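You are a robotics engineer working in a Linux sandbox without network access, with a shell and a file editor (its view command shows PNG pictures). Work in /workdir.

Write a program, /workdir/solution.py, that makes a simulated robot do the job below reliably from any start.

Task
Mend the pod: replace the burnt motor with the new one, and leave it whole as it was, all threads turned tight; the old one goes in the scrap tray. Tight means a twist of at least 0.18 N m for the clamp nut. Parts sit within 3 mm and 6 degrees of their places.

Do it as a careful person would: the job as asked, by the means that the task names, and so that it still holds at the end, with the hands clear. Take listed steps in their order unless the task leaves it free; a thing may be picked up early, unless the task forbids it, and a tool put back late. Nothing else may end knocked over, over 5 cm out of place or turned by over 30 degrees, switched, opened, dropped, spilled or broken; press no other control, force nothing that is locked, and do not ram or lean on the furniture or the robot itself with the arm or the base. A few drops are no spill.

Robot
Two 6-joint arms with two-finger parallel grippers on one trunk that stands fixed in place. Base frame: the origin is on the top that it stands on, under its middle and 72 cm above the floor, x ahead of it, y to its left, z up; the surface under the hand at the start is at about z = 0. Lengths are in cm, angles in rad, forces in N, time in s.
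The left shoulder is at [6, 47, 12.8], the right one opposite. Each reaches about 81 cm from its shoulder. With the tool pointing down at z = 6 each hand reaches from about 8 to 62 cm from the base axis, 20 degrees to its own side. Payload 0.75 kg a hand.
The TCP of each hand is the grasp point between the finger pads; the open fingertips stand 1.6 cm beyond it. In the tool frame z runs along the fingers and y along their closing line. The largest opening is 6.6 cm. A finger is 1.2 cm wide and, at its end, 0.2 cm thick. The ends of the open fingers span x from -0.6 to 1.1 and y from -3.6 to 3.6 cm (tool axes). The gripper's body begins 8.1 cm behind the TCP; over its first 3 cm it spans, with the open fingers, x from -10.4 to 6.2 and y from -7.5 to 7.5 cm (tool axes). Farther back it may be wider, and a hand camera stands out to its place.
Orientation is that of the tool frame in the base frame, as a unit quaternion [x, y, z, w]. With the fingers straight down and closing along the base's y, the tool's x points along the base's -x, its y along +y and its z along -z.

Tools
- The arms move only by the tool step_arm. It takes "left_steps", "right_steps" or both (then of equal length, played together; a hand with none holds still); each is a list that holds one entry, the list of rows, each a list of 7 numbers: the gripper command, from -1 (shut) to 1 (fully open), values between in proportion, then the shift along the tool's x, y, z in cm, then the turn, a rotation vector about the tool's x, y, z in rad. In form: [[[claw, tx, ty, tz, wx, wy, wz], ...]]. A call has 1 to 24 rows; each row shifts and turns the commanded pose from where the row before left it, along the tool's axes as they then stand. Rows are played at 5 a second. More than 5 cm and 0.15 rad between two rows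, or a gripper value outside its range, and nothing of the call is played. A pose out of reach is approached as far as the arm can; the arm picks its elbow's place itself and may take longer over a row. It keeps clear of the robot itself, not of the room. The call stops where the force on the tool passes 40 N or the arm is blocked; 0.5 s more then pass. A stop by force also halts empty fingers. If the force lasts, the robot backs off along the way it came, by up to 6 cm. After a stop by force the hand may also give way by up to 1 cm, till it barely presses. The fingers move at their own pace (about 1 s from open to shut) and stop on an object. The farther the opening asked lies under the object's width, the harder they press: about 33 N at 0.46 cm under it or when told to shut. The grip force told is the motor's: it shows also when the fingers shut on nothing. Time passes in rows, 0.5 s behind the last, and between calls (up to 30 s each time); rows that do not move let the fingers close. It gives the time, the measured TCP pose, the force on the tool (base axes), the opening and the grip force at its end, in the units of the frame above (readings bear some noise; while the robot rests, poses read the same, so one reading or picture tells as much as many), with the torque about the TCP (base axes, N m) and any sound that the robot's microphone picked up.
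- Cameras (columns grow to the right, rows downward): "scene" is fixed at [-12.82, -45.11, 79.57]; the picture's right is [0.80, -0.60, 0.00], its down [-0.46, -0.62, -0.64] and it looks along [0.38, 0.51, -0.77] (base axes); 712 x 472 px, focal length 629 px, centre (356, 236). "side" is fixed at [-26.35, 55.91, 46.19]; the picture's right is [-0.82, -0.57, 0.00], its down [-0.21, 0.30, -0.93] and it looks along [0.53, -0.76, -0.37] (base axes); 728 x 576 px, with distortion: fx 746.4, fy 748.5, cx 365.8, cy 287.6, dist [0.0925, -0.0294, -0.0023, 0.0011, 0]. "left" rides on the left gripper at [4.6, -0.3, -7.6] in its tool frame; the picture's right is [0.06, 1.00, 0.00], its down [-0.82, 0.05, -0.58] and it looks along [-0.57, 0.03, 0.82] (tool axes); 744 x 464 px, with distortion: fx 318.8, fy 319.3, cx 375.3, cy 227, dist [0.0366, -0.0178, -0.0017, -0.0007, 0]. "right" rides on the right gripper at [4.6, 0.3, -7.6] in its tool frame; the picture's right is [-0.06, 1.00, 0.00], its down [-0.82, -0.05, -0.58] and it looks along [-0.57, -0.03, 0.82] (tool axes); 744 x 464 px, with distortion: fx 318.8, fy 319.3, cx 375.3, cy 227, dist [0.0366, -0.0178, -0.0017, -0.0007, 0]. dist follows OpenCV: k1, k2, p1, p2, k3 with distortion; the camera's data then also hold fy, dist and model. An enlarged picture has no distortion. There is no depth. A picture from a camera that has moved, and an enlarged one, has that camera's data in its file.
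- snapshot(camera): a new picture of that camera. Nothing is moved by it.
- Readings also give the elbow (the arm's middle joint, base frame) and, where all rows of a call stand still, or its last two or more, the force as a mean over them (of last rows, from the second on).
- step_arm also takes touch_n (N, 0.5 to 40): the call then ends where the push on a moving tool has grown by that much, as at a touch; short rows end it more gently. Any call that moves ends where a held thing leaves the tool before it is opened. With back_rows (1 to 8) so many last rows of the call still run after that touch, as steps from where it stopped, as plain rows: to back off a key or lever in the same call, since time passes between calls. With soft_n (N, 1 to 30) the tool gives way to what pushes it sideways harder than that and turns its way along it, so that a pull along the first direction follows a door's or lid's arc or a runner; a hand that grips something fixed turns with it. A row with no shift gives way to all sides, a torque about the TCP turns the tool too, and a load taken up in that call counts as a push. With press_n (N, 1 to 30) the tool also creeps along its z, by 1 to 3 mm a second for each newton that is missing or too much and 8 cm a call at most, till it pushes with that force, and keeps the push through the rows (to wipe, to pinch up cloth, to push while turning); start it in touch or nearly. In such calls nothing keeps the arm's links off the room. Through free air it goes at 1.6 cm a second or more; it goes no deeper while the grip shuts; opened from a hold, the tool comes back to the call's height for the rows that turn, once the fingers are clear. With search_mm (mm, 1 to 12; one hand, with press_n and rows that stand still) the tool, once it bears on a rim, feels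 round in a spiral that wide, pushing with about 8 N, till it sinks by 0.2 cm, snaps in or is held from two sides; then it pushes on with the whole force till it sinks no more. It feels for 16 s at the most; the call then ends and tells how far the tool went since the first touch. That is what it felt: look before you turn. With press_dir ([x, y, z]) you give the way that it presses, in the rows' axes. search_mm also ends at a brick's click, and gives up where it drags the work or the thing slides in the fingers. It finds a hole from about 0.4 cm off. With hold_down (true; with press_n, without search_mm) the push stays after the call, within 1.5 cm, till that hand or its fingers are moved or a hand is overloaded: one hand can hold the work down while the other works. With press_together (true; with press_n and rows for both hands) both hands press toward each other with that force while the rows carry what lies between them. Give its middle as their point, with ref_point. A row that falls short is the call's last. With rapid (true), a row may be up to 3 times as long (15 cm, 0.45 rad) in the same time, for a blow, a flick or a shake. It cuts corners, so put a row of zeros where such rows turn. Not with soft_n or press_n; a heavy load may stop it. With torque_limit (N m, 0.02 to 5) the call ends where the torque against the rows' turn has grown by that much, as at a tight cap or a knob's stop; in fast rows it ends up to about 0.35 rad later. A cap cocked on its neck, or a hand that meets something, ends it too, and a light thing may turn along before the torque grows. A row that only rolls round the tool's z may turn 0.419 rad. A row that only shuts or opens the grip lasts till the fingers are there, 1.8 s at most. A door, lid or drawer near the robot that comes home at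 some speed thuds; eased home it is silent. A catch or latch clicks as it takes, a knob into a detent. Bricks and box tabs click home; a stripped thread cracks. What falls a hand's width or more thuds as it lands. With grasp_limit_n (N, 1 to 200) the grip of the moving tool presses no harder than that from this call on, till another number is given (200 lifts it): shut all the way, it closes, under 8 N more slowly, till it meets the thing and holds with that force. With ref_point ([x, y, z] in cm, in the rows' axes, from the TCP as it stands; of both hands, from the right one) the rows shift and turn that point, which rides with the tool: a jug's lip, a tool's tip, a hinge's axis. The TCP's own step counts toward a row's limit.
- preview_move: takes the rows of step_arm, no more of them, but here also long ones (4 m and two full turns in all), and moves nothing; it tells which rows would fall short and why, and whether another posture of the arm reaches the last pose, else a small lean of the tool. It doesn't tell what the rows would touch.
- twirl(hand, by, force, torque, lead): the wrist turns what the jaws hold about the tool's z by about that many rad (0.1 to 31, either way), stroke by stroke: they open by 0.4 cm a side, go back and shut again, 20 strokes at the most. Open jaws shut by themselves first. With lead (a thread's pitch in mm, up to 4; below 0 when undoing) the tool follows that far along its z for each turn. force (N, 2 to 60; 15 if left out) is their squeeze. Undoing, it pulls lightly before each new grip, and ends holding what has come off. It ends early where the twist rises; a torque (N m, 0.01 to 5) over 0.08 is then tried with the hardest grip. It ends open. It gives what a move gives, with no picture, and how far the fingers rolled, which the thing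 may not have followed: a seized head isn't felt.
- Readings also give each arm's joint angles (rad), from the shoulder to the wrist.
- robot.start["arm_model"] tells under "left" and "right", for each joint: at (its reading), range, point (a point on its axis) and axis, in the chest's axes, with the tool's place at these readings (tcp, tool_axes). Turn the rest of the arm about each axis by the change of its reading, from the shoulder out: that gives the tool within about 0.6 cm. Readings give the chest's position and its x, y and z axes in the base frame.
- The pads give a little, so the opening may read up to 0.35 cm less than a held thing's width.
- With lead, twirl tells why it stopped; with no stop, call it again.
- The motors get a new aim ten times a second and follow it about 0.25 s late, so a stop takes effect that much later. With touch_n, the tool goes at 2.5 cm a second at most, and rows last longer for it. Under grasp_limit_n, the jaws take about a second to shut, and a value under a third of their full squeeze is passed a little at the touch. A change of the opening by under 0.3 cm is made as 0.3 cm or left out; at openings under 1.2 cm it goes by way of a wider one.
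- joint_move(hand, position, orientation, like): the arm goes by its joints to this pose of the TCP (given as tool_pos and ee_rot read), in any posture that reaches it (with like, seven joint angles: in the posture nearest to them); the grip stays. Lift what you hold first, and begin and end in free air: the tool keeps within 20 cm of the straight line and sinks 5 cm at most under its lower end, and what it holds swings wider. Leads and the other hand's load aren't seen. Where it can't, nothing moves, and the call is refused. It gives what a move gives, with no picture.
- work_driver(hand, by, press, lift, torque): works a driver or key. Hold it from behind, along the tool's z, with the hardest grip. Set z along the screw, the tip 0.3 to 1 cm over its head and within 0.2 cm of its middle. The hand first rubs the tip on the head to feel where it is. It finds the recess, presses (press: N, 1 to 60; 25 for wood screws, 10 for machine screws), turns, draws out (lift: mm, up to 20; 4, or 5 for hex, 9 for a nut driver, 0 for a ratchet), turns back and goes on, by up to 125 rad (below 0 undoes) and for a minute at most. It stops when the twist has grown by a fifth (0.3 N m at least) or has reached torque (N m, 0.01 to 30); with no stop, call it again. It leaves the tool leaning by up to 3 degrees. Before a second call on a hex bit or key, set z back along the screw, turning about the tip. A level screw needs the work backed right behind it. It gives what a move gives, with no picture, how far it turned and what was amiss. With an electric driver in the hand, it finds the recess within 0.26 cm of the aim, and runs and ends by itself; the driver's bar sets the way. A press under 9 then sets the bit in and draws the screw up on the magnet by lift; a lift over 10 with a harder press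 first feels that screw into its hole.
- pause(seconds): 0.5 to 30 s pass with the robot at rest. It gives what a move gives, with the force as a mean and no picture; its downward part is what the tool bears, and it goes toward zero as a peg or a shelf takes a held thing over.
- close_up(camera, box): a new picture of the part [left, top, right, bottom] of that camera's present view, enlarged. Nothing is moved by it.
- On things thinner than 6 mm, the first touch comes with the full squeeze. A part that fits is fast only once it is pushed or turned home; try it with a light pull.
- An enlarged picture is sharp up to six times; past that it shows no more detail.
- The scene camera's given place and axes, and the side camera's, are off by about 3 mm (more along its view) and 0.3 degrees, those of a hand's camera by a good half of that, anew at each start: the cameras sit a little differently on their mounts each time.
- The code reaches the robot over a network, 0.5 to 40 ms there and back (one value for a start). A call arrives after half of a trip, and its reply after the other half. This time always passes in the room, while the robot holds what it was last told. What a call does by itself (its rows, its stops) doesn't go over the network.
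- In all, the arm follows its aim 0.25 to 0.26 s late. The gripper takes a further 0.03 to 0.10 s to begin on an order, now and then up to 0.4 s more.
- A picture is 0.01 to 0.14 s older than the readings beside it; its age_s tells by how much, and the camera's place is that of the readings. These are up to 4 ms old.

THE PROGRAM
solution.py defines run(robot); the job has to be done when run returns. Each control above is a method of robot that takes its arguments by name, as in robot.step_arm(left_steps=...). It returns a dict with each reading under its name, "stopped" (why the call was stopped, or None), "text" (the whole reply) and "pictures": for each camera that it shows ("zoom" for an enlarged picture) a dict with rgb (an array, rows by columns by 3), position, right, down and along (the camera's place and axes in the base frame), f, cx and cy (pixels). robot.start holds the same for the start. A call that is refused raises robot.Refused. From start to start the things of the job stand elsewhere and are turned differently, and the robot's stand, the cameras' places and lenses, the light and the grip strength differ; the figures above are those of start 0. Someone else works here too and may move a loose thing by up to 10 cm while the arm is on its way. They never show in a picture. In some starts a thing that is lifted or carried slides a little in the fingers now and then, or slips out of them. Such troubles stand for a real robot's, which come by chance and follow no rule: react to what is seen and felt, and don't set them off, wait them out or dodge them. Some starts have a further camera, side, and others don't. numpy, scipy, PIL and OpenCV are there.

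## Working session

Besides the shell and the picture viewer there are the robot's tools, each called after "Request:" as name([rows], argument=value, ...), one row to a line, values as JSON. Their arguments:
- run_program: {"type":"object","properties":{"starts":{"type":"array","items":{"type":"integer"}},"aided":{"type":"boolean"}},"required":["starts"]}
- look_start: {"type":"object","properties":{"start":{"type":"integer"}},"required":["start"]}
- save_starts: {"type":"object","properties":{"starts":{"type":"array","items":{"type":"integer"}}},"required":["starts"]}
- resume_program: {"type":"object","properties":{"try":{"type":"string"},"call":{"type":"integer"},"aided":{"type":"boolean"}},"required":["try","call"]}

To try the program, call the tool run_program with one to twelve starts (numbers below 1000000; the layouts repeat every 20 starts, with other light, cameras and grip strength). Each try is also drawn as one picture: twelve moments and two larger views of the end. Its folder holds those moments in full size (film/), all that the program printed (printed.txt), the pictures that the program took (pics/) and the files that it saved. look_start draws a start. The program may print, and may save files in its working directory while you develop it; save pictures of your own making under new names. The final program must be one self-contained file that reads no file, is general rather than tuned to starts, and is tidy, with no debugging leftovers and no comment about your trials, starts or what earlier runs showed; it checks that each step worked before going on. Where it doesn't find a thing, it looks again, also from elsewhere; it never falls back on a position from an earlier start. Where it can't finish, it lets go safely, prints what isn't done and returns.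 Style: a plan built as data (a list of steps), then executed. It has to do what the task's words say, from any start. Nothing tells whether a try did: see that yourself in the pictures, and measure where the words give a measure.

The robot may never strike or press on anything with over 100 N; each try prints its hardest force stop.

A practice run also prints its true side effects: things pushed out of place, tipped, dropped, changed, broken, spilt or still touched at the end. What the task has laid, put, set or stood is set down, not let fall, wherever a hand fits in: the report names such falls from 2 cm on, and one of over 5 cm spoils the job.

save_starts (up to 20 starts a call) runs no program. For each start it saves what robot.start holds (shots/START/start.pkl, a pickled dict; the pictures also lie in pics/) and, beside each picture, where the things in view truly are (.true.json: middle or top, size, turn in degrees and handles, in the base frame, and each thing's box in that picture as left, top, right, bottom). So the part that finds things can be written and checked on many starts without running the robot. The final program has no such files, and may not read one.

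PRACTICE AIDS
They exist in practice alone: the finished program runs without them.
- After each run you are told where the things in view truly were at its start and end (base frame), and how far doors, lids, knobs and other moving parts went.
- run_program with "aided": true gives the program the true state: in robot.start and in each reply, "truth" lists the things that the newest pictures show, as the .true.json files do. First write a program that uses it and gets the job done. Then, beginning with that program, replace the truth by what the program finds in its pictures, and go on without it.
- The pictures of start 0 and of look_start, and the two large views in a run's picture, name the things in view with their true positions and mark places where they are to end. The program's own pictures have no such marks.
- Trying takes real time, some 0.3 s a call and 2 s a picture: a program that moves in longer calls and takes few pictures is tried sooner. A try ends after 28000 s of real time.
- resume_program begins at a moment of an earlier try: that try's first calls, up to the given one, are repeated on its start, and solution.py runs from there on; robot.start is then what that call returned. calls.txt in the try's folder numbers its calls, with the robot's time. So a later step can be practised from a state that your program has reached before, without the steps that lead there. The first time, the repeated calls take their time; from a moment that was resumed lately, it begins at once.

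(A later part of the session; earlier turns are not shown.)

```bash
cd /workdir && cat src/d_arm.py
```

```text
# ---------------------------------------------------------------- the arms

JOINTS = [0, 1, 3, 4, 5, 6]
FULL_OPENING = 6.6
FINGERTIPS = np.array([0.39, 0, 1.57])
MOUNTS = {"left": pose((4.655, -0.285, -7.605), (-0.4900, -0.4614, 1.4595)),
          "right": pose((4.655, 0.285, -7.605), (-0.4688, -0.4978, 1.5744))}


class Trouble(Exception):
    """A step didn't work as it should."""


class Arm:
    """One arm. Its poses are true ones: the readings, corrected by what its camera has seen."""

    def __init__(self, robot, side):
        self.robot, self.side = robot, side
        model = robot.start["arm_model"][side]
        self.home, self.limits, self.pivots, self.axes = (
            np.array(model[key], float)[JOINTS] for key in ("at", "range", "point", "axis"))
        self.axes /= norm(self.axes)[:, None]
        self.tool = pose(model["tcp"], Rotation.from_matrix(np.transpose(model["tool_axes"])).as_rotvec())
        self.chest = pose(robot.start["chest position"],
                          Rotation.from_matrix(np.transpose(robot.start["chest axes"])).as_rotvec())
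        self.shoulder = place(self.chest, self.pivots[1])
        self.mount, self.calibrated = MOUNTS[side], False
        self.error = np.zeros(6)
        self.claw = 1.0
        self.held, self.load = None, None
        self.note(robot.start)
        self.aim = self.joints

    def note(self, reply):
        self.reply = reply
        self.read = pose(self.reading("tool_pos"), Rotation.from_quat(self.reading("ee_rot")).as_rotvec())
        self.joints = self.reading("joint angles")[JOINTS]
        self.opening = float(self.reading("grip_width"))

    def reading(self, name):
        return np.array(self.reply[f"{self.side}_{name}"], float)

    @property
    def pose(self):
        return self.shifted(self.read, self.error)

    @property
    def band(self):
        """How far each joint's aim has to lead before its friction lets it move."""
        return np.array([0.002, 0.0004 * self.distance(self.read), 0.006, 0.003, 0.003, 0.003])

    def distance(self, where):
        return norm(where[:2, 3] - self.shoulder[:2])

    @staticmethod
    def shifted(where, error):
        result = pose(turn=error[3:]) @ where
        result[:3, 3] = where[:3, 3] + error[:3]
        return result

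    def correct(self, true_pose):
        self.error = np.r_[true_pose[:3, 3] - self.read[:3, 3], turn_of(true_pose @ inv(self.read))]

    def forward(self, joints):
        """The tool's pose at these joint angles, and how it changes with each."""
        chain, pivots, axes = self.chest, [], []
        for pivot, axis, angle in zip(self.pivots, self.axes, joints - self.home):
            pivots.append(place(chain, pivot))
            axes.append(chain[:3, :3] @ axis)
            hinge = pose(turn=axis * angle)
            hinge[:3, 3] = pivot - hinge[:3, :3] @ pivot
            chain = chain @ hinge
        tool = chain @ self.tool
        return tool, np.vstack([np.cross(axes, tool[:3, 3] - pivots).T, np.transpose(axes)])

    def posture(self, goal, near=None, margin=0.0):
        """The joint angles for a true pose, or None where it is out of reach."""
        aim = self.forward(self.joints)[0] @ inv(self.read) @ self.shifted(goal, -self.error)
        joints, weights = self.joints if near is None else near, np.array([1, 1, 1, 20, 20, 20])
        for _ in range(40):
            tool, slopes = self.forward(joints)
            miss = np.r_[aim[:3, 3] - tool[:3, 3], turn_of(aim @ inv(tool))] * weights
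            if norm(miss) < 2e-3:
                joints = np.r_[joints[:5], wrap(joints[5])]
                room = np.minimum(joints - self.limits[:, 0], self.limits[:, 1] - joints)
                return joints if room.min() > margin else None
            slopes = slopes * weights[:, None]
            step = np.linalg.solve(slopes.T @ slopes + 0.3 * np.eye(6), slopes.T @ miss)
            joints = joints + step * min(1.0, 0.4 / np.abs(step[:5]).max())
        return None

    def reaches(self, goal):
        """Whether there is reach to spare at a pose and above it."""
        outward = np.r_[goal[:2, 3] - self.shoulder[:2], 0] / self.distance(goal)
        return all(self.posture(pose(1.5 * outward + (0, 0, height)) @ goal, margin=0.1) is not None for height in (5, 0))

    def postures(self, poses):
        path = []
        for where in poses:
            path.append(self.posture(where, path[-1] if path else None))
            if path[-1] is None:
                raise Trouble(f"the {self.side} hand can't reach {np.round(where[:3, 3], 1)}")
        return path

    def way(self, goal, pace):
        """True poses along the straight way to a goal, the turn shared out among the joints."""
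        start, end = self.joints, self.postures([goal])[0]
        count = int(max(norm(goal[:3, 3] - self.pose[:3, 3]) / pace, abs(end[5] - start[5]) / 0.12)) + 1
        fix, poses = self.read @ inv(self.forward(start)[0]), []
        for share in np.arange(1, count + 1) / count:
            poses.append(self.shifted(fix @ self.forward(start + share * (end - start))[0], self.error))
            poses[-1][:3, 3] = self.pose[:3, 3] + share * (goal[:3, 3] - self.pose[:3, 3])
        return poses

    def play(self, rows, **options):
        """Plays rows; tells whether they were stopped."""
        for first in range(0, len(rows), 24):
            steps = [[self.claw, *map(float, row)] for row in rows[first:first + 24]]
            try:
                self.note(self.robot.step_arm(**{f"{self.side}_steps": [steps]}, **options))
            except self.robot.Refused as refusal:
                raise Trouble(f"a move was refused: {refusal}") from None
            if self.reply["stopped"]:
                self.aim = self.joints
            if self.held and self.opening < 1.0:
                raise Trouble(f"the {self.held} left the fingers")
            if self.reply["stopped"]:
                return True
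        return False

    def steer(self, aims):
        """Takes the joints' aims through these values. Rows count to 0.01 cm, so what is rounded off is carried on."""
        command, rows = self.forward(self.aim)[0], []
        for aim in aims:
            goal = self.forward(aim)[0]
            step = gap(command, goal)
            for left in range(int(max(norm(step[:3]) / 4.8, norm(step[3:]) / 0.145)) + 1, 0, -1):
                step = gap(command, goal) / left
                rows.append(np.r_[step[:3].round(2), step[3:].round(4)])
                command = command @ pose(rows[-1][:3], rows[-1][3:])
        if self.play(rows):
            raise Trouble(f"the {self.side} hand met something")
        self.aim = aims[-1]

    def follow(self, poses):
        """Goes through true poses in free air, leading each joint by what its friction holds back."""
        start, path, lead, aims = self.joints, self.postures(poses), self.aim - self.joints, []
        for before, joints in zip([start] + path, path):
            lead = np.where(np.abs(joints - before) > 0.2 * self.band / len(path), np.sign(joints - before) * self.band, lead)
            aims += [joints + lead] if aims else [(self.aim + start + lead) / 2, start + lead, joints + lead]
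        self.steer(aims)
        moved, lag = self.joints - start, np.clip(self.aim - self.joints, -self.band, self.band)
        self.aim = self.joints + np.where((np.abs(moved) > 0.004) & (moved * lead > 0), lead, lag)

    def move(self, goal, pace=0.2):
        self.follow(self.way(goal, pace))

    def off(self, goal, point=FINGERTIPS):
        """How far a point of the tool is from where the goal puts it."""
        return place(self.pose, point) - place(goal, point)

    def slopes(self, point):
        """How a point of the tool moves with each joint."""
        tool, slopes = self.forward(self.joints)
        return slopes[:3] + np.cross(slopes[3:].T, tool[:3, :3] @ point).T

    def nudge(self, step):
        """Changes the joints' aims a little, and slowly, since quick rows shake the arm; tells how far they moved."""
        start, count = self.joints, int(np.abs(step).max() / 0.004) + 1
        self.steer([self.aim + step * (number + 1) / count for number in range(count)])
        return self.joints - start

    def settle(self, goal, level=0.05, height=0.15, point=FINGERTIPS):
        """Brings a point of the tool to within level sideways and height upright of where the goal puts it.

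        The last millimetres are left to elbow and wrist, which stick least.
        """
        for _ in range(3):
            shift = self.off(goal, point)
            if norm(shift[:2]) < 0.3 and abs(shift[2]) < max(0.3, height) and norm(gap(self.pose, goal)[3:]) < 0.025:
                break
            self.move(goal)
        moved = np.zeros(6)
        for _ in range(10):
            shift, roll = self.off(goal, point), gap(self.pose, goal)[5]
            if norm(shift[:2]) < level and abs(shift[2]) < height and abs(roll) < 0.012:
                break
            slopes, step = self.slopes(point), np.zeros(6)
            if abs(shift[2]) > 0.7 * height:
                step[2] = np.clip(-shift[2] / slopes[2, 2], -0.02, 0.02)
            step[3:5] = np.linalg.solve(slopes[:2, 3:5], -shift[:2] - slopes[:2, 2] * step[2])
            step[5] = roll * (abs(roll) > 0.006)
            moved = self.nudge(0.8 * step + 0.0015 * np.sign(step) * ((np.abs(step) > 0.0012) & (moved * step <= 0)))

    def glide(self, goal, point=FINGERTIPS, push=8):
        """Goes straight up or down to a goal in short steps; tells whether it got there.

        It gives up where it is held back with a force of push, and then takes that push back.
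        """
        height = self.off(goal, point)[2]
        sense, count = -np.sign(height), int(abs(height) / 0.25) + 1
        first, last = self.postures([raised(goal, height), raised(goal, height + sense * 0.25 * count)])
        step, forces = (last - first) / count, []
        lead = np.where(np.abs(last - first) > 0.2 * self.band, np.sign(step) * self.band, self.aim - self.joints)
        self.steer([self.aim + (self.joints + lead - self.aim) * share for share in (0.33, 0.67)] + [self.joints + lead])
        for _ in range(count + 4):
            shift = self.off(goal, point)
            behind = sense * (height - shift[2])
            forces.append(-sense * self.reading("contact_force")[2])
            print('      glide off', shift, 'behind %.2f' % behind, 'lag', (self.aim - self.joints) * 1000, self.reading('contact_force'))  #dbg
            if behind > 0.8 or (behind > 0 and forces[-1] > max(push, np.median(forces[:2]) + push - 4)):
                self.nudge(-step * behind / 0.25)
                return False
            if -sense * shift[2] < 0.08:
                return True
            planned, fix = min(0.25, -sense * shift[2]), np.zeros(6)
            if norm(shift[:2]) > 0.1 and forces[-1] < 6:
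                fix[3:5] = -0.5 * np.linalg.solve(self.slopes(point)[:2, 3:5], np.clip(shift[:2], -0.2, 0.2))
            self.nudge(step * planned / 0.25 + fix)
            height += sense * planned
        return False

    def roll(self, angle, pace=0.3, **options):
        """Turns the tool about its own z; tells whether it was stopped."""
        count, aim = int(abs(angle) / pace) + 1, self.aim
        stopped = self.play([[0, 0, 0, 0, 0, round(angle / count, 4)]] * count, **options)
        self.aim = np.r_[aim[:5], self.joints[5] if stopped else aim[5] + angle]
        return stopped

    def grip(self, opening, force=200):
        self.claw = float(np.clip(2 * opening / FULL_OPENING - 1, -1, 1))
        self.play([np.zeros(6)] * 2, grasp_limit_n=force)

    def picture(self):
        view = View(self.robot.snapshot(camera=self.side)["pictures"][self.side])
        view.pose = self.pose @ self.mount
        view.foreground = [(fingers(self.opening), inv(self.mount))]
        return view

    def calibrate(self):
        """Finds how the camera sits on the hand, from where it sees the empty fingers."""
        view = self.picture()
        view.foreground = []
        fit = match(view, fingers(self.opening), [self.pose], (0.2, 0.2, 0.2, 0.002, 0.002, 0.002), [], 21)
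        print('   mount', self.side, gap(self.pose, fit.where), round(fit.share, 2), fit.count)  #dbg
        if fit.share > 0.6:
            self.mount, self.calibrated = inv(fit.where) @ view.pose, True

    def outfit(self, opening=None, load=None):
        """The hand, with what it holds, as a cluster in the tool's frame."""
        bodies = [(fingers(opening or self.opening) + PALM, np.eye(4))]
        return Cluster(bodies + ([(SHAPES[self.held], self.load)] if self.held else []))
```

```bash
cd /workdir && cat src/e_bench.py src/f_job.py
```

```text
# ---------------------------------------------------------------- what is known of the bench

# A colour by which a thing is spotted, and where on the thing that colour lies.
CUES = {"pod": ("red", (0, 0, 4.4)), "tray": ("yellow", (0, 0, 1.2)), "nut": ("brass", (0, 0, 0.75)),
        "clamp": ("red", (0, 0, 0.5)), "burnt motor": ("scorch", (0, -0.6, 1.8)), "new motor": ("paper", (0, -0.6, 1.8))}
LYING = (2, 2, 0.3, 0.03, 0.03, 0.3)


class Bench:
    """Where the things stand, in the base frame. A thing that is in a hand or lost has no place here."""

    def __init__(self):
        self.places = {}
        self.board = np.zeros((0, 2), np.float32)
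        self.floor = flat(0, 0, MAT_HEIGHT)

    def bodies(self, *without):
        return [(MAT, self.floor)] + [(SHAPES[name], where) for name, where in self.places.items() if name not in without]

    def obstacles(self, *without):
        return Cluster(self.bodies(*without) + [(TRUNK, np.eye(4))])

    def note_board(self, view):
        rows, columns = np.nonzero(view.mat()[::3, ::3])
        if len(rows) > 100:
            points = view.on_level(np.c_[columns, rows] * 3, self.floor[2, 3])[:, :2]
            self.board = cv2.convexHull(np.r_[self.board, points].astype(np.float32))[:, 0]

    def inset(self, point):
        """How far a point lies inside the board's edge."""
        return cv2.pointPolygonTest(self.board, (float(point[0]), float(point[1])), True) if len(self.board) else 0.0

    def spot(self, view, name):
        """Looks for a thing anywhere on the board, turned any way."""
        colour, point = CUES[name]
        scale = view.focal[0] * -view.pose[2, 2] / (view.pose[2, 3] - self.floor[2, 3])
        size = max(3, int(scale * (6 if name == "tray" else 1.2)))
        middles = view.on_level(view.patches(colour, size), self.floor[2, 3] + point[2])
        middles = np.array([middle for middle in middles[:60] if self.inset(middle) > -1]).reshape(-1, 3)
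        back = inv(view.pose)
        behind, _ = first_hit([(solids, back @ where) for solids, where in self.bodies(name)], place(back, middles))
        middles = [*middles[behind <= 0][:3], *middles[behind > 0][:2]]
        yaws = np.radians(np.arange(0, {"nut": 1, "clamp": 180, "tray": 180}.get(name, 360), 10))
        guesses = [flat(*middle, yaw) @ pose(np.negative(point)) for middle in middles for yaw in yaws]
        solids = SHAPES[name] + self.mounted(name)
        return match(view, solids, guesses, LYING, self.bodies(name), 3 * int(0.6 * scale + 1), 5)

    def mounted(self, name):
        return [Solid(solid.colour, place(SEATS[part], solid.points), solid.traced)
                for part in ("clamp", "nut", "burnt motor") for solid in SHAPES[part]] if name == "pod" else []

    def free_spots(self, name, near):
        """Poses on the mat where a part may be put aside, those nearest to the given points first."""
        things, shape = Cluster(self.bodies(name)[1:]), Cluster([(SHAPES[name], np.eye(4))])
        steps = np.arange(-24, 25, 2)
        points = near[0][:2] + np.stack(np.meshgrid(steps, steps), -1).reshape(-1, 2)
        for point in sorted(points, key=lambda point: sum(norm(point - other[:2]) ** 2 for other in near)):
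            spot = flat(*point, self.floor[2, 3], yaw_of(levelled(self.places[name])))
            if norm(point) > 21 and self.inset(point) > 6 and things.clearance(shape, spot) > 3.5:
                yield spot


def clear_height(things, outfit, where, room):
    """How far the hand has to be over a pose to have this much room."""
    height = 0.0
    while height < 15 and (lack := room - things.clearance(outfit, raised(where, height))) > 0:
        height += max(lack, 0.1)
    return height

# ---------------------------------------------------------------- the job

WIDTHS = {"nut": 2.54, "clamp": 2.0, "burnt motor": 2.8, "new motor": 2.8}
# Heights over its seat at which a part is looked at and lined up on its way down.
STAGES = {"nut": (1.9, 1.15), "clamp": (2.5, 1.75), "new motor": (2.7, 1.4)}
WRIST = pose((0, 0, -20))
THREAD = 0.6
STROKE = 2.9
SQUEEZE = 30
SEATED = (0.1, 0.1, 0.3, 0.02, 0.02, 0.03)
HELD = (0.25, 0.25, 0.25, 0.1, 0.1, 0.1)


def grips(name):
    """The ways to hold a part: a cost, and the tool's pose in the part's frame."""
    if name == "nut":
        return [(0, flat(0, 0, 0.45 + FINGERTIPS[2], spin) @ DOWN) for spin in np.radians(range(0, 360, 45))]
    if name == "clamp":
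        return [(spin / 100, flat(0, 0, 0.78, np.radians(spin)) @ DOWN @ pose(-FINGERTIPS)) for spin in (0, 180)]
    return [(abs(lean) / 40 + abs(along + 0.6) / 3 + (spin < 0) / 2,
             flat(0, along, 1.1, np.radians(spin)) @ pose(turn=(0, np.radians(lean), 0)) @ DOWN @ pose((0, 0, 0.5) - FINGERTIPS))
            for spin in (90, -90) for lean in range(-30, 31, 10) for along in (-1.35, -1.0, -0.6)]


class Job:
    def __init__(self, robot):
        self.robot, self.bench = robot, Bench()
        self.places = self.bench.places
        self.arms = [Arm(robot, side) for side in ("left", "right")]
        self.fixed_cameras = [camera for camera in ("scene", "side") if camera in robot.start["pictures"]]
        self.busy = list(self.arms)

    # ---- seeing

    def fixed_views(self):
        for camera in self.fixed_cameras:
            view = View(self.robot.snapshot(camera=camera)["pictures"][camera])
            self.bench.note_board(view)
            yield view

    def locate(self, name):
        """Finds a thing that has no known place."""
        for view in self.fixed_views():
            fit = self.bench.spot(view, name)
            print('   spot', name, '%.2f/%d' % (fit.share, fit.count), fit.where[:3, 3], np.degrees(yaw_of(fit.where)))  #dbg
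            if fit.share > 0.5 and fit.count > 15:
                self.places[name] = flat(*fit.where[:2, 3], MAT_HEIGHT, yaw_of(fit.where))
                return
        raise Trouble(f"the {name} wasn't found")

    def look(self, arm):
        """Takes a picture by a hand's camera. Where the pod shows, it tells where the hand truly is."""
        view, pod = arm.picture(), self.places["pod"]
        if arm.held:
            self.places[arm.held] = arm.pose @ arm.load
        tries = [([pod], 12, 1)]
        if norm(arm.pose[:2, 3] - pod[:2, 3]) < 9:
            tries.append(([pod @ flat(0, 0, z, yaw) for z in (-0.7, 0, 0.7) for yaw in (-0.07, 0, 0.07)], 48, 3))
        for guesses, reach, tried in tries:
            fit = match(view, POD, guesses, (0.7, 0.7, 0.7, 0.03, 0.03, 0.03), self.bench.bodies("pod"), reach, tried)
            if fit.share > 0.6 and fit.count > 110:
                arm.correct(pod @ inv(fit.where) @ arm.pose)
                view.pose = arm.pose @ arm.mount
                break
        self.robot.keep(pose=view.pose, mount=arm.mount, opening=arm.opening, places=dict(self.places), held=arm.held)  #dbg
        print('   look p%d %s %.2f/%d' % (self.robot.pic, arm.side[0], fit.share, fit.count), 'tcp', (inv(pod) @ arm.pose)[:3, 3], 'yaw %.0f' % np.degrees(yaw_of(arm.pose @ DOWN)), 'err', arm.error[:3], np.degrees(arm.error[3:]), 'w', arm.opening)  #dbg
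        return view

    def sight(self, arm, name, slack):
        """Looks at a thing from close by and notes where it is."""
        view = self.look(arm)
        guess = arm.pose @ arm.load if arm.held == name else self.places[name]
        guess = guess if slack is HELD else levelled(guess)
        fit = match(view, SHAPES[name], [guess], slack, self.bench.bodies(name), 9 if slack is SEATED else 36, 3)
        self.robot.keep(part=(name, fit.where))  #dbg
        print('   sight', name, '%.2f/%d' % (fit.share, fit.count), 'moved', fit.where[:3, 3] - guess[:3, 3], np.degrees(turn_of(fit.where @ inv(guess))), 'in pod', (inv(self.places['pod']) @ fit.where)[:3, 3], np.degrees(turn_of(inv(self.places['pod']) @ fit.where)), '|', self.robot.true(name))  #dbg
        if fit.share < 0.5 or fit.count < 30:
            if slack is HELD:
                return guess
            raise Trouble(f"the {name} isn't seen where it should be")
        self.places[name] = fit.where
        if arm.held == name:
            arm.load = inv(arm.pose) @ fit.where
        return fit.where

    # ---- moving

    def travel(self, arm, goal):
        """Goes to the lowest clear pose over a goal, and on the way no higher than the things there ask."""
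        for other in self.busy[:]:
            if other is not arm:
                self.park(other)
        self.busy = [arm]
        things, outfit, room = self.bench.obstacles(arm.held), arm.outfit(), 1.2 if arm.held else 2.0
        self.rise(arm)
        way = arm.way(raised(goal, clear_height(things, outfit, goal, room)), 1.5)
        levels = np.array([where[2, 3] for where in way])
        needed = levels + [clear_height(things, outfit, where, room) for where in way]
        needed = np.minimum(np.maximum.accumulate(needed), np.maximum.accumulate(needed[::-1])[::-1])
        arm.follow([raised(where, lift) for where, lift in zip(way, needed - levels)])
        print('   travel off', arm.off(way[-1]))  #dbg

    def rise(self, arm):
        """Goes straight up till the hand and what it holds are clear of everything."""
        things, outfit, start = self.bench.obstacles(arm.held), arm.outfit(), arm.pose
        tight, height = (clear_height(things, outfit, start, room) for room in (0.45, 1.2 if arm.held else 2.0))
        if tight > 0 and not arm.glide(raised(start, min(tight, 1.5)), push=14):
            raise Trouble(f"the {arm.side} hand is held down")
        if arm.off(raised(start, height))[2] < -0.4:
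            arm.move(raised(start, height), 0.3)
        if height > 0.4: print('   rise', round(height, 2), arm.off(raised(start, height)), arm.reading('contact_force'))  #dbg

    def park(self, arm):
        self.rise(arm)
        arm.move(raised(arm.pose, max(0, 14 - arm.pose[2, 3])), 3.0)
        arm.move(flat(26, np.sign(arm.shoulder[1]) * 30, 24) @ DOWN, 3.0)
        self.busy.remove(arm)

    def meet_pod(self, arm):
        """An arm's first errand: it learns how its camera sits and how far off its readings are."""
        if not arm.calibrated:
            pod = self.places["pod"]
            outward = (pod[:2, 3] - arm.shoulder[:2]) / arm.distance(pod)
            point = arm.shoulder[:2] + outward * min(arm.distance(pod) - 3, 50)
            self.travel(arm, flat(*point, MAT_HEIGHT + 11, np.arctan2(*outward[::-1])) @ DOWN)
            self.look(arm)
            arm.calibrate()
            self.look(arm)

    # ---- handling parts

    def choose_grip(self, name, *ends):
        """An arm and a grip for a part that serve at both ends of its way, or None."""
        things, hand, options = self.bench.obstacles(name), Cluster([(fingers(WIDTHS[name] + 0.8) + PALM, np.eye(4))]), []
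        for cost, grip in grips(name):
            room = min(things.clearance(hand, end @ grip) for end in ends)
            for arm in self.arms:
                reach = max(arm.distance(end @ grip @ WRIST) for end in ends)
                if room > 0.15 and reach < 60:
                    cost_here = cost - 3 * min(room, 0.3) + max(reach - 48, 0) / 8 + (arm not in self.busy) / 3
                    options.append((cost_here + norm(gap(arm.pose, ends[0] @ grip)[3:]) / 20, arm, grip))
        for _, arm, grip in sorted(options, key=lambda option: option[0]):
            if all(arm.reaches(end @ grip) for end in ends):
                return arm, grip
        return None

    def take(self, arm, name, grip):
        print('  take', name, arm.side)  #dbg
        self.meet_pod(arm)
        seated = self.is_seated(name)
        arm.grip(WIDTHS[name] + 0.8)
        self.travel(arm, self.places[name] @ grip)
        entry = clear_height(Cluster([(SHAPES[name], self.places[name])]), arm.outfit(), self.places[name] @ grip, 0.6)
        for height in (entry + 1, entry):
            if seated and name == "burnt motor":
                self.look(arm)
            else:
                self.sight(arm, name, SEATED if seated else LYING)
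            goal = levelled(self.places[name]) @ grip
            arm.settle(raised(goal, height), 0.07, 0.3)
        if not arm.glide(goal):
            raise Trouble(f"the fingers don't get down beside the {name}")
        arm.settle(goal, 0.08, 0.2)
        print('   settled', arm.off(goal))  #dbg
        arm.grip(0, SQUEEZE)
        if abs(arm.opening - WIDTHS[name] + 0.1) > 0.3:
            raise Trouble(f"the fingers didn't get hold of the {name}")
        arm.held, arm.load = name, inv(arm.pose) @ self.places[name]

    def let_go(self, arm):
        name, arm.held = arm.held, None
        self.places[name] = arm.pose @ arm.load
        arm.grip(WIDTHS[name] + 0.8)

    def set_down(self, arm, goal):
        name = arm.held
        self.travel(arm, goal @ inv(arm.load))
        self.sight(arm, name, HELD)
        arm.settle(raised(goal, 1) @ inv(arm.load), 0.25, 0.4)
        arm.glide(raised(goal, -1.5) @ inv(arm.load), arm.load[:3, 3])
        self.let_go(arm)
        self.sight(arm, name, HELD)

    def lower_into_seat(self, arm, seat):
        name = arm.held
        self.travel(arm, seat @ inv(arm.load))
        self.sight(arm, name, HELD)
        for height in STAGES[name]:
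            for _ in range(2):
                arm.settle(raised(self.nearest(seat, arm), height) @ inv(arm.load), 0.04, 0.2, arm.load[:3, 3])
                where = self.sight(arm, name, HELD)
                if norm(where[:2, 3] - seat[:2, 3]) < 0.06:
                    break
        arm.glide(raised(self.nearest(seat, arm), -0.8) @ inv(arm.load), arm.load[:3, 3], 14)
        return self.sight(arm, name, HELD)

    def nearest(self, seat, arm):
        return flat(*seat[:3, 3], yaw_of(arm.pose @ arm.load)) if arm.held == "nut" else seat

    def seat(self, name):
        return self.places["pod"] @ SEATS[name]

    def is_seated(self, name):
        return norm(self.places[name][:3, 3] - self.seat(name)[:3, 3]) < 0.3

    def fetch(self, name, goal):
        """Takes a part with a hand that can bring it to the goal; where no hand can, it goes by way of the mat."""
        if not self.choose_grip(name, self.places[name], goal):
            self.put_aside(name, goal)
        choice = self.choose_grip(name, self.places[name], goal)
        if not choice:
            raise Trouble(f"no hand can bring the {name} there")
        self.take(choice[0], name, choice[1])
        return choice[0]

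    def aside(self, name, *bound):
        """A free spot on the mat that a part can be brought to, and from there to where it is bound."""
        ends = [self.places[name], *bound]
        for spot in self.bench.free_spots(name, [end[:3, 3] for end in ends]):
            if all(self.choose_grip(name, end, spot) for end in ends):
                return spot
        raise Trouble(f"there is no room for the {name}")

    # ---- the nut

    def over_stud(self, arm):
        return flat(*self.seat("nut")[:2, 3], self.seat("nut")[2, 3] + 1.05 + FINGERTIPS[2], yaw_of(arm.pose @ DOWN)) @ DOWN

    def regrip(self, arm, roll, force):
        """Lets go of the nut, turns the wrist to this angle and takes hold again; tells how high the nut stands."""
        arm.grip(WIDTHS["nut"] + 0.9)
        arm.roll(roll - arm.joints[5])
        height = self.sight(arm, "nut", SEATED)[2, 3] - self.seat("nut")[2, 3]
        arm.settle(self.over_stud(arm), 0.05, 0.1, np.zeros(3))
        arm.grip(0, force)
        if abs(arm.opening - WIDTHS["nut"] + 0.1) > 0.3:
            raise Trouble("the fingers didn't get hold of the nut")
        return height

    # ---- the steps

    def survey(self):
        for name in ("pod", "tray", "new motor"):
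            self.locate(name)
            for part in ("nut", "clamp", "burnt motor"):
                self.places[part] = self.seat(part)

    def unscrew(self, name):
        arm = min(self.arms, key=lambda arm: arm.distance(self.seat(name)))
        self.meet_pod(arm)
        arm.grip(WIDTHS[name] + 0.9)
        self.travel(arm, self.over_stud(arm))
        self.look(arm)
        arm.settle(raised(self.over_stud(arm), 0.9), 0.07, 0.3, np.zeros(3))
        for stroke in range(7):
            self.regrip(arm, STROKE, 200 if stroke == 0 else 20)
            arm.roll(-2 * STROKE)
            print('   stroke', arm.off(self.over_stud(arm), np.zeros(3)), arm.reading('contact_force'), arm.reading('wrist_torque'), arm.opening)  #dbg
        arm.grip(0, SQUEEZE)
        self.places[name] = raised(self.seat(name), THREAD)
        arm.held, arm.load = name, inv(arm.pose) @ self.places[name]
        self.sight(arm, name, HELD)
        self.rise(arm)
        self.sight(arm, name, HELD)
        arm.roll(-arm.joints[5])
        self.places[name] = arm.pose @ arm.load
        self.set_down(arm, self.aside(name))

    def put_aside(self, name, *bound):
        spot = self.aside(name, *bound)
        self.set_down(self.fetch(name, spot), spot)

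    def scrap(self, name):
        goal = flat(*self.places["tray"][:2, 3], MAT_HEIGHT + 0.4, yaw_of(self.places[name]))
        self.set_down(self.fetch(name, goal), goal)

    def fit(self, name):
        arm = self.fetch(name, self.seat(name))
        self.lower_into_seat(arm, self.seat(name))
        self.let_go(arm)
        self.sight(arm, name, HELD)

    def screw_on(self, name):
        top = raised(self.seat(name), THREAD)
        arm = self.fetch(name, flat(*top[:3, 3], yaw_of(self.places[name])))
        self.travel(arm, self.nearest(top, arm) @ inv(arm.load))
        arm.roll(-STROKE - arm.joints[5])
        self.lower_into_seat(arm, self.nearest(self.seat(name), arm))
        for stroke in range(10):
            stopped = arm.roll(STROKE - arm.joints[5], torque_limit=0.15)
            print('   stroke', stopped, arm.joints[5], arm.off(self.over_stud(arm), np.zeros(3)), arm.reading('contact_force'), arm.reading('wrist_torque'), arm.opening)  #dbg
            arm.held = None
            if stopped:
                break
            self.regrip(arm, -STROKE, 20)

    def tighten(self, name):
        arm = self.busy[0]
        for limit in (0.3, 0.3):
            self.regrip(arm, -1.0, 200)
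            print('   before', arm.joints[5], arm.reading('wrist_torque'), arm.reading('grip_force'))  #dbg
            stopped = arm.roll(2.0, 0.04, torque_limit=limit)
            print('   tight', stopped, arm.joints[5], arm.reading('contact_force'), arm.reading('wrist_torque'), arm.opening)  #dbg
        arm.grip(WIDTHS[name] + 0.9)
        self.sight(arm, name, SEATED)

    def withdraw(self):
        for arm in self.busy[:]:
            self.park(arm)


PLAN = [
    ("find the pod, the tray and the new motor", Job.survey),
    ("unscrew the clamp nut", Job.unscrew, "nut"),
    ("take the clamp off", Job.put_aside, "clamp"),
    ("lay the burnt motor in the scrap tray", Job.scrap, "burnt motor"),
    ("fit the new motor", Job.fit, "new motor"),
    ("fit the clamp", Job.fit, "clamp"),
    ("screw the clamp nut on", Job.screw_on, "nut"),
    ("tighten the clamp nut", Job.tighten, "nut"),
    ("take the hands away", Job.withdraw),
]


def run(robot):
    robot = Spy(robot)  #dbg
    job = Job(robot)
    first = robot.resume(job)  #dbg
    for number, (title, step, *things) in enumerate(PLAN):
        if number < first: continue  #dbg
        robot.checkpoint(job, number, title)  #dbg
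        try:
            step(job, *things)
        except Trouble as trouble:
            print(f"Not done: {title} ({trouble})")
            return
    print("Done.")
```

```bash
cd /workdir && cat w/dbg.py w/show.py w/c2.py && ls runs && cat runs/018_start0/printed.txt | tail -n 90 | cut -c1-260
```

```text
# ---- development logging
import pickle as _pickle, time as _time, os as _os
np.set_printoptions(precision=2, suppress=True, linewidth=250)
RESUME = None
class Spy:
    def __init__(self, robot):
        self._r = robot; self.Refused = robot.Refused; self.n = 0; self.pic = None; self.start = robot.start; self.state = None
        if RESUME:
            self.state = _pickle.load(open('/workdir/runs/%s/state%d.pkl' % RESUME, 'rb')); self.start = self.state['start']; self.n = self.state['n']
        self.truth = {}; self.note(robot.start); self.last = robot.start
        self.log = open('calls.log', 'w'); self.t0 = _time.time()
    def note(self, r):
        for t in r.get('truth') or []:
            if 'centre' in t: self.truth[t['name']] = t
    def true(self, name):
        key = {'nut': 'clamp nut', 'clamp': 'motor clamp', 'tray': 'scrap tray'}.get(name, name)
        t, p = self.truth.get(key), self.truth.get('teal work board')
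        if not t or not p: return ''
        return 'true %s yaw %s tilt %s' % (np.round(np.array(t['centre']) - p['centre'] + (4, 0, -0.5), 1), t['yaw'] + 90, t['tilt'])
    def __getattr__(self, name):
        f = getattr(self._r, name)
        def call(**kw):
            r = f(**kw); self.n += 1
            short = {k: (v if not k.endswith('_steps') else '%d rows g%.2f sum %s' % (len(v[0]), v[0][-1][0], np.round(np.sum(v[0], 0)[1:], 3))) for k, v in kw.items()}
            side = kw.get('hand') or ('left' if 'left_steps' in kw else 'right')
            line = '%d %s %s' % (self.n, name, short)
            if 'time_s' in r:
                self.last = r
                extra = [l for l in r['text'].split('\n') if not l.startswith(('left_', 'right_', 'chest', 'time_s', 'left joints', 'right joints'))]
                line += '\n      t%.1f p%s F%s T%s w%s g%s q%s stop=%s %s' % (r['time_s'], r[side + '_tool_pos'], r[side + '_contact_force'], r[side + '_wrist_torque'], r[side + '_grip_width'], r[side + '_grip_force'], r[side + '_joint angles'], r['stopped'], extra)
                extra = [l for l in extra if 'changed by as much' not in l]
                if extra: print('  [%d %s] %s' % (self.n, name, extra))
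            if r.get('pictures'):
                self.pic = self.n
                for c, p in r['pictures'].items():
                    cv2.imwrite('p%04d.png' % self.n, p['rgb'][:, :, ::-1])
                    _pickle.dump(dict(pic={k: v for k, v in p.items() if k != 'rgb'}, cam=kw.get('camera'), truth=r.get('truth')), open('p%04d.pkl' % self.n, 'wb'))
            self.note(r)
            self.log.write(line + '\n'); self.log.flush()
            return r
        return call
    def keep(self, **data):
        name = 'p%04d.pkl' % self.pic
        d = _pickle.load(open(name, 'rb')); d.update(data); _pickle.dump(d, open(name, 'wb'))
    def checkpoint(self, job, number, title):
        print('== step %d %s (call %d, %.0f s, real %.0f s)' % (number, title, self.n, self.last.get('time_s', 0), _time.time() - self.t0))
        plain = lambda o, *skip: {k: v for k, v in vars(o).items() if k not in skip}
        start = dict(self.start, pictures={k: None for k in self.start['pictures']})
        _pickle.dump(dict(n=self.n, start=start, arms=[dict(plain(a, 'robot', 'reply'), reply={k: v for k, v in a.reply.items() if k != 'pictures'}) for a in job.arms], bench=plain(job.bench),
                          job=plain(job, 'robot', 'bench', 'places', 'arms', 'busy'), busy=[a.side for a in job.busy]), open('state%d.pkl' % number, 'wb'))
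    def resume(self, job):
        if not self.state: return 0
        for a, d in zip(job.arms, self.state['arms']): vars(a).update(d)
        vars(job.bench).update(self.state['bench']); job.places = job.bench.places; vars(job).update(self.state['job'])
        job.busy = [a for a in job.arms if a.side in self.state['busy']]
        return RESUME[1]
exec(open('/workdir/dev.py').read())
import sys
run=sys.argv[1]; ims=[]
for n in sys.argv[2:]:
    v,d=load('runs/%s/p%04d'%(run,int(n))); b=Bench()
    if 'pose' not in d: ims.append(v.raw[:,:,::-1].copy()); continue
    b.places=dict(d['places'])
    if 'part' in d: b.places[d['part'][0]]=d['part'][1]
    bodies=[(g,inv(d['pose'])@w) for g,w in b.bodies()]+[(fingers(d['opening']),inv(d['mount']))]
    im=draw(v,bodies,1.25); cv2.putText(im,n,(10,30),0,1,(0,255,255),2); ims.append(im)
tile(ims,2 if len(ims)>1 else 1)
exec(open('/workdir/dev.py').read())
import sys,time
ims=[]
for s in map(int,sys.argv[2:]):
    cam=sys.argv[1]
    if not os.path.exists('shots/%d/pics/000_%s.png'%(s,cam)): continue
    v,_=load('shots/%d/pics/000_%s'%(s,cam)); b=Bench(); b.note_board(v)
    tr={t['name']:t for t in json.load(open('shots/%d/pics/000_scene.true.json'%s))['things'] if 'centre' in t}
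    pod=np.array(tr['motor clamp']['centre'])*[1,1,0]+[0,0,2]
    true={'pod':pod,'tray':pod+[-.5,19.5,0],'new motor':pod+[-3.8,-18.5,0]}
    line='%2d board x %.0f..%.0f y %.0f..%.0f'%(s,*(b.board[:,0].min()-pod[0],b.board[:,0].max()-pod[0],b.board[:,1].min()-pod[1],b.board[:,1].max()-pod[1]))
    for n in true:
        t=time.time(); f=b.spot(v,n)
        line+=' | %s %.2f/%d d %s yaw %.0f t%.1f'%(n[:4],f.share,f.count,np.round(f.where[:3,3]-true[n],1),np.degrees(yaw_of(f.where)),time.time()-t)
        if f.share>0.4: b.places[n]=f.where
    print(line,flush=True)
    ims.append(draw(v,[(g,inv(v.pose)@w) for g,w in b.bodies()],1))
tile(ims,3,scale=0.8)
002_start0
003_start0
004_start0
005_start0
006_start0
007_start0
008_start0
009_start0
010_start0
011_start0
012_start0
013_start0
014_start0
014_start1
015_start0
016_start0
017_start0
018_start0
      glide off [0.09 0.12 1.22] behind 0.10 lag [-0.   16.49  9.19  4.03 -3.43 -9.14] [ 0.7 -0.4  1.3]
      glide off [0.01 0.11 0.9 ] behind 0.03 lag [-0.   16.57  6.28 -5.46  1.99 11.29] [0.5 0.8 2.7]
      glide off [-0.05  0.04  0.55] behind -0.07 lag [ -0.    16.66   3.38 -14.04   6.78  11.72] [1.4 0.2 2. ]
      glide off [-0.04  0.05  0.32] behind -0.05 lag [ -0.    15.74   4.47 -14.53   4.57  15.15] [-0.1  0.5  2.5]
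      glide off [-0.04  0.07  0.14] behind 0.02 lag [ -0.    17.83   3.57 -13.01   3.35  14.58] [1.4 1.  1.5]
      glide off [ 0.05  0.03 -0.14] behind -0.12 lag [  4.    13.69   4.31 -19.34   6.29  22.31] [0.2 0.7 2.2]
   settled [ 0.05  0.03 -0.14]
      glide off [ 0.01  0.03 -1.46] behind -0.04 lag [  4.  -17.3  -8.  -10.    3.   12. ] [ 0.3  0.7 -3.6]
      glide off [-0.02  0.04 -1.31] behind 0.06 lag [  4.   -17.4  -11.06 -15.59   8.15  13.67] [-1.2  0.4 -4. ]
      glide off [-0.01  0.03 -1.08] behind 0.08 lag [  4.01 -18.49  -9.12 -11.18   6.31  14.34] [-0.8 -0.4 -4.4]
      glide off [ 0.02  0.05 -0.8 ] behind 0.05 lag [  4.01 -16.59 -12.19 -14.76  10.46  19.02] [ 0.   0.6 -4.2]
      glide off [ 0.01  0.02 -0.41] behind -0.09 lag [  4.02 -13.69 -13.25 -12.35  10.61  14.69] [ 0.7  0.  -4. ]
      glide off [-0.04 -0.05 -0.22] behind -0.03 lag [  2.02 -12.79 -14.31 -14.94  10.77  18.36] [ 0.5 -0.5 -4.4]
      glide off [ 0.02  0.01 -0.1 ] behind 0.06 lag [  2.02 -16.21 -13.96 -13.65  12.97  15.01] [-0.1 -0.5 -2.6]
      glide off [-0.02 -0.03  0.08] behind -0.02 lag [  2.03 -14.19 -15.15 -13.2   10.74  17.98] [-0.3 -0.5 -4.4]
   rise 3.96 [-0.05 -0.1  -0.04] [-1.   0.2 -3.3]
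   travel off [ 0.06 -0.1  -0.56]
   look p193 r 0.00/0 tcp [-0.49 18.26  3.09] yaw 90 err [-0.11 -0.55  0.1 ] [ 0.85  0.9  -0.74] w 2.69
   sight burnt motor 0.45/70 moved [-0.04 -0.06 -0.06] [-0.5  -0.39  0.49] in pod [-0.48 19.37  0.98] [-1.34 -0.53  0.37] | true [-0.4 19.4  2.1] yaw 1.0 tilt 1
      glide off [-0.02 -0.2   1.59] behind -0.54 lag [ 2.   13.79 11.    3.   -8.   -3.  ] [-2.4 -5.9  0.6]
      glide off [-0.03 -0.1   1.55] behind -0.33 lag [  2.    16.03  13.8    5.73 -16.57  -4.99] [-2.  -5.9  1.3]
      glide off [0.03 0.05 1.56] behind -0.07 lag [  0.01  17.27  18.59   5.97 -17.07  -6.98] [-0.6 -3.4  2.5]
      glide off [0.08 0.24 1.55] behind 0.17 lag [ 0.01 18.51 19.39  5.4  -9.94 -6.97] [-0.6 -0.2  3.9]
      glide off [0.08 0.31 1.54] behind 0.41 lag [ 3.01 21.75 19.19 -7.88 -3.42  6.04] [-0.3 -1.8  4. ]
      glide off [0.06 0.34 1.51] behind 0.63 lag [ 3.01 24.99 21.98 -7.43 -2.94  4.05] [-1.2 -1.7 11.8]
   look p202 r 0.00/0 tcp [-0.5  18.56  2.48] yaw 90 err [-0.11 -0.55  0.1 ] [ 0.85  0.9  -0.74] w 3.58
   sight burnt motor 0.49/76 moved [-0.03 -0.03 -0.03] [ 0.21 -0.73  0.34] in pod [-0.5  19.72  0.37] [-0.13 -0.55  0.31] | true [-0.4 19.7  1.5] yaw 1.0 tilt 0
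== step 4 fit the new motor (call 202, 282 s, real 29 s)
  take new motor right
      glide off [-0.13 -0.03 -1.49] behind -0.01 lag [  2.01 -24.91  -4.    -8.    -2.     3.  ] [-0.4  0.3 -2.6]
      glide off [-0.02  0.17 -1.01] behind -0.24 lag [  2.   -27.78   6.61  -7.57  -7.02   4.84] [-0.1 -0.1 -2.1]
      glide off [ 0.01  0.24 -0.45] behind -0.55 lag [  1.99 -21.66   3.22 -12.22   3.     6.69] [ 1.9  5.7 -0.1]
      glide off [ 0.03 -0.06 -0.52] behind -0.23 lag [  1.98 -22.53   1.84  -5.34  -4.03   3.53] [-0.7 -1.  -2.2]
      glide off [ 0.05  0.01 -0.2 ] behind -0.30 lag [  1.97 -25.4    6.45  -4.61  -5.91   3.38] [ 0.1 -1.5 -1.8]
      glide off [ 0.05  0.01 -0.12] behind -0.17 lag [  1.96 -26.73   7.7   -5.64  -6.95   3.88] [ 0.  -0.6 -2.9]
      glide off [ 0.04 -0.   -0.07] behind -0.10 lag [  1.96 -28.15   6.03  -5.26  -4.94   4.78] [ 0.3 -0.6 -3.1]
   rise 4.04 [-0.02  0.17  0.2 ] [-0.4 -0.4 -2.1]
   travel off [-0.1   0.24  0.47]
   look p214 r 0.79/81 tcp [ -2.73 -18.29   6.38] yaw 180 err [-0.11 -0.55  0.1 ] [ 0.85  0.9  -0.74] w 3.58
   sight new motor 0.66/80 moved [ 0.39 -0.23  0.06] [ 0.24  0.29 -0.51] in pod [ -3.37 -18.7    0.06] [ 0.42  0.04 89.39] | true [ -3.8 -18.5   1.1] yaw 90.0 tilt 0
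   look p218 r 0.59/17 tcp [ -2.2  -18.72   4.63] yaw 179 err [-0.11 -0.55  0.1 ] [ 0.85  0.9  -0.74] w 3.58
   sight new motor 0.67/85 moved [-0.04 -0.01 -0.03] [ 0.42  0.53 -0.02] in pod [ -3.41 -18.71   0.03] [ 0.74  0.1  89.36] | true [ -3.8 -18.5   1.1] yaw 90.0 tilt 0
      glide off [-0.05  0.03  1.59] behind -0.02 lag [-2.   10.93  6.    3.   -3.   -3.  ] [0.9 1.1 2.3]
      glide off [-0.02  0.04  1.33] behind -0.03 lag [-2.    9.51  6.61  3.73 -1.11 -2.42] [0.2 0.4 1.9]
      glide off [-0.    0.05  1.2 ] behind 0.09 lag [-2.99 11.09  6.22  4.46 -3.22 -3.83] [ 0.8 -0.1  2.5]
      glide off [0.02 0.1  0.9 ] behind 0.04 lag [-2.99  7.67  7.83  5.19 -5.33 -5.25] [-0.1  0.   1.9]
      glide off [-0.05  0.03  0.68] behind 0.07 lag [-2.98 12.25  6.44  2.38 -2.38 -5.66] [0.7 0.  2.2]
      glide off [-0.01  0.07  0.4 ] behind 0.04 lag [-2.98 10.83  5.05  3.11 -0.49 -7.08] [0.1 0.2 2.7]
      glide off [-0.02  0.07  0.1 ] behind -0.01 lag [-2.97  9.41  5.65  2.84  0.4  -6.49] [0.8 0.9 2.4]
      glide off [-0.03  0.06  0.09] behind 0.08 lag [-2.97 11.55  7.04  3.12 -3.09 -3.04] [1.1 0.4 2. ]
      glide off [-0.05  0.05 -0.04] behind 0.03 lag [-2.97 11.47  6.28  3.37 -1.22 -3.52] [0.3 0.9 2.4]
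   settled [-0.05  0.05 -0.04]
      glide off [ 0.02 -0.01 -0.43] behind -0.01 lag [-2.97 -8.91 -6.   -3.    3.    4.  ] [-0.1  1.5 -2.4]
      glide off [ 0.05 -0.05 -0.27] behind 0.08 lag [ -1.97 -11.69  -9.44  -3.77   8.13   5.44] [ 0.   1.1 -3.8]
      glide off [-0.02 -0.12 -0.08] behind 0.14 lag [  0.02 -12.46 -10.88  -4.54   7.26   6.89] [ 0.1 -0.7 -3.3]
      glide off [-0.04 -0.1   0.03] behind 0.11 lag [  0.02 -10.4  -12.03  -3.     5.91   7.37] [ 0.1  0.1 -3.5]
   rise 1.19 [-0.15 -0.09 -0.11] [ 0.2 -0.5 -3.6]
   travel off [-0.1  -0.35 -0.14]
   look p236 r 0.89/169 tcp [-0.36 -2.02  7.23] yaw 91 err [-0.37 -0.55 -0.  ] [ 0.75  1.15 -0.57] w 2.69
   sight new motor 0.57/81 moved [ 0.    0.03 -0.03] [ 0.28 -0.07  0.29] in pod [-0.38 -0.94  5.06] [-0.51 -0.09  1.17] | true [-0.3 -0.8  6.2] yaw 2.0 tilt 2
   look p249 r 0.87/166 tcp [ 0.08 -1.67  6.38] yaw 90 err [-0.31 -0.53  0.04] [ 0.66  1.18 -0.5 ] w 2.69
   sight new motor 0.55/79 moved [ 0.01  0.01 -0.01] [ 0.03 -0.21 -0.21] in pod [ 0.08 -0.52  4.23] [ 0.93 -0.25 -0.28] | true [ 0.1 -0.5  5.3] yaw 0.0 tilt 1
   look p260 r 0.89/173 tcp [-0.09 -1.82  6.24] yaw 90 err [-0.31 -0.54  0.03] [ 0.72  1.21 -0.5 ] w 2.69
   sight new motor 0.59/84 moved [-0.04 -0.01  0.  ] [-0.1   0.89  0.53] in pod [-0.13 -0.68  4.1 ] [0.91 0.83 0.32] | true [ 0.  -0.6  5.2] yaw 0.0 tilt 2
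   look p264 r 0.89/179 tcp [ 0.02 -1.74  4.89] yaw 89 err [-0.3  -0.56  0.03] [ 0.71  1.03 -0.6 ] w 2.69
   sight new motor 0.56/80 moved [-0.01  0.01 -0.01] [ 0.03  0.22 -0.14] in pod [ 0.04 -0.6   2.74] [ 0.51 -0.13 -0.49] | true [ 0.1 -0.5  3.8] yaw 0.0 tilt 1
      glide off [-0.01 -0.03  1.92] behind -0.21 lag [-4.   11.37  6.    7.   -3.   -5.  ] [-0.9 -2.   0.1]
      glide off [0.02 0.02 1.77] behind -0.11 lag [-4.   14.3   9.44  7.28 -6.36 -5.47] [ 0.6 -0.7  1.1]
      glide off [0.02 0.04 1.59] behind -0.04 lag [-4.   14.23  9.88  7.56 -6.73 -5.94] [-0.2 -1.5  1.6]
      glide off [0.06 0.05 1.34] behind -0.04 lag [-4.   15.17  9.33  7.84 -8.09 -4.41] [ 1.  -1.6  1.4]
      glide off [0.08 0.05 1.26] behind 0.13 lag [ -4.    17.1   11.77   8.12 -11.46  -3.89] [-1.1 -4.6  8.8]
      glide off [0.08 0.06 1.26] behind 0.38 lag [ -4.    23.04  13.21   8.4  -15.82  -4.36] [-2.7 -4.9 15.9]
   look p272 r 0.83/198 tcp [ 0.08 -1.71  4.02] yaw 89 err [-0.27 -0.59  0.04] [ 0.66  1.12 -0.66] w 2.69
   sight new motor 0.53/76 moved [-0.   -0.   -0.01] [-0.25  0.05 -0.06] in pod [ 0.1  -0.57  1.85] [ 0.2  -0.35 -0.31] | true [ 0.1 -0.5  3. ] yaw 0.0 tilt 2
   look p274 r 0.80/221 tcp [ 0.04 -1.67  4.04] yaw 89 err [-0.28 -0.59  0.04] [ 0.63  1.14 -0.67] w 3.58
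   sight new motor 0.46/68 moved [-0.19 -0.17  0.15] [ 3.95 -0.95 -1.44] in pod [-0.09 -0.75  2.  ] [ 4.15 -1.3  -1.76] | true [ 0.  -0.5  2.5] yaw 0.0 tilt 0
== step 5 fit the clamp (call 274, 363 s, real 70 s)
  take clamp right
      glide off [-0.01  0.02 -1.26] behind -0.24 lag [ -4.   -17.39   3.     1.    -8.    -5.  ] [-1.5 -0.7 -3.2]
      glide off [ 0.02  0.06 -1.14] behind -0.11 lag [ -4.01 -21.08   4.22   0.73  -7.54  -4.55] [-0.7 -1.5 -3.4]
      glide off [ 0.04  0.08 -0.95] behind -0.05 lag [ -4.02 -23.77   3.45   0.47  -5.09  -4.1 ] [-0.4  0.1 -2.3]
      glide off [ 0.06  0.13 -0.69] behind -0.06 lag [ -4.03 -23.46   4.67   0.2   -7.63  -3.65] [ 0.2  1.  -2.1]
      glide off [ 0.04  0.08 -0.39] behind -0.11 lag [ -4.04 -20.15   2.9   -0.33  -0.8   -3.2 ] [ 0.4  1.  -3.4]
      glide off [ 0.06  0.08 -0.31] behind 0.06 lag [ -4.04 -23.84   1.12  -0.6    3.65  -2.75] [-0.5  0.  -2.3]
      glide off [0.05 0.02 0.02] behind -0.02 lag [ -4.05 -20.52  -0.65  -0.5    4.43  -2.3 ] [ 0.1  1.6 -1.9]
   rise 3.82 [ 0.21 -0.03  0.  ] [-0.1 -1.4 -3.3]
   travel off [-0.34  0.34  0.  ]
   look p285 r 0.00/0 tcp [  9.95 -10.1    4.91] yaw 0 err [-0.28 -0.59  0.04] [ 0.63  1.14 -0.67] w 2.82
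   sight clamp 0.00/0 moved [ 0.  0. -0.] [-0. -0. -0.] in pod [  9.87 -10.45  -0.04] [-0.   -0.    0.05] | true [ -0.1 -10.3   0.7] yaw 0.0 tilt 0
Not done: fit the clamp (the clamp isn't seen where it should be)
```

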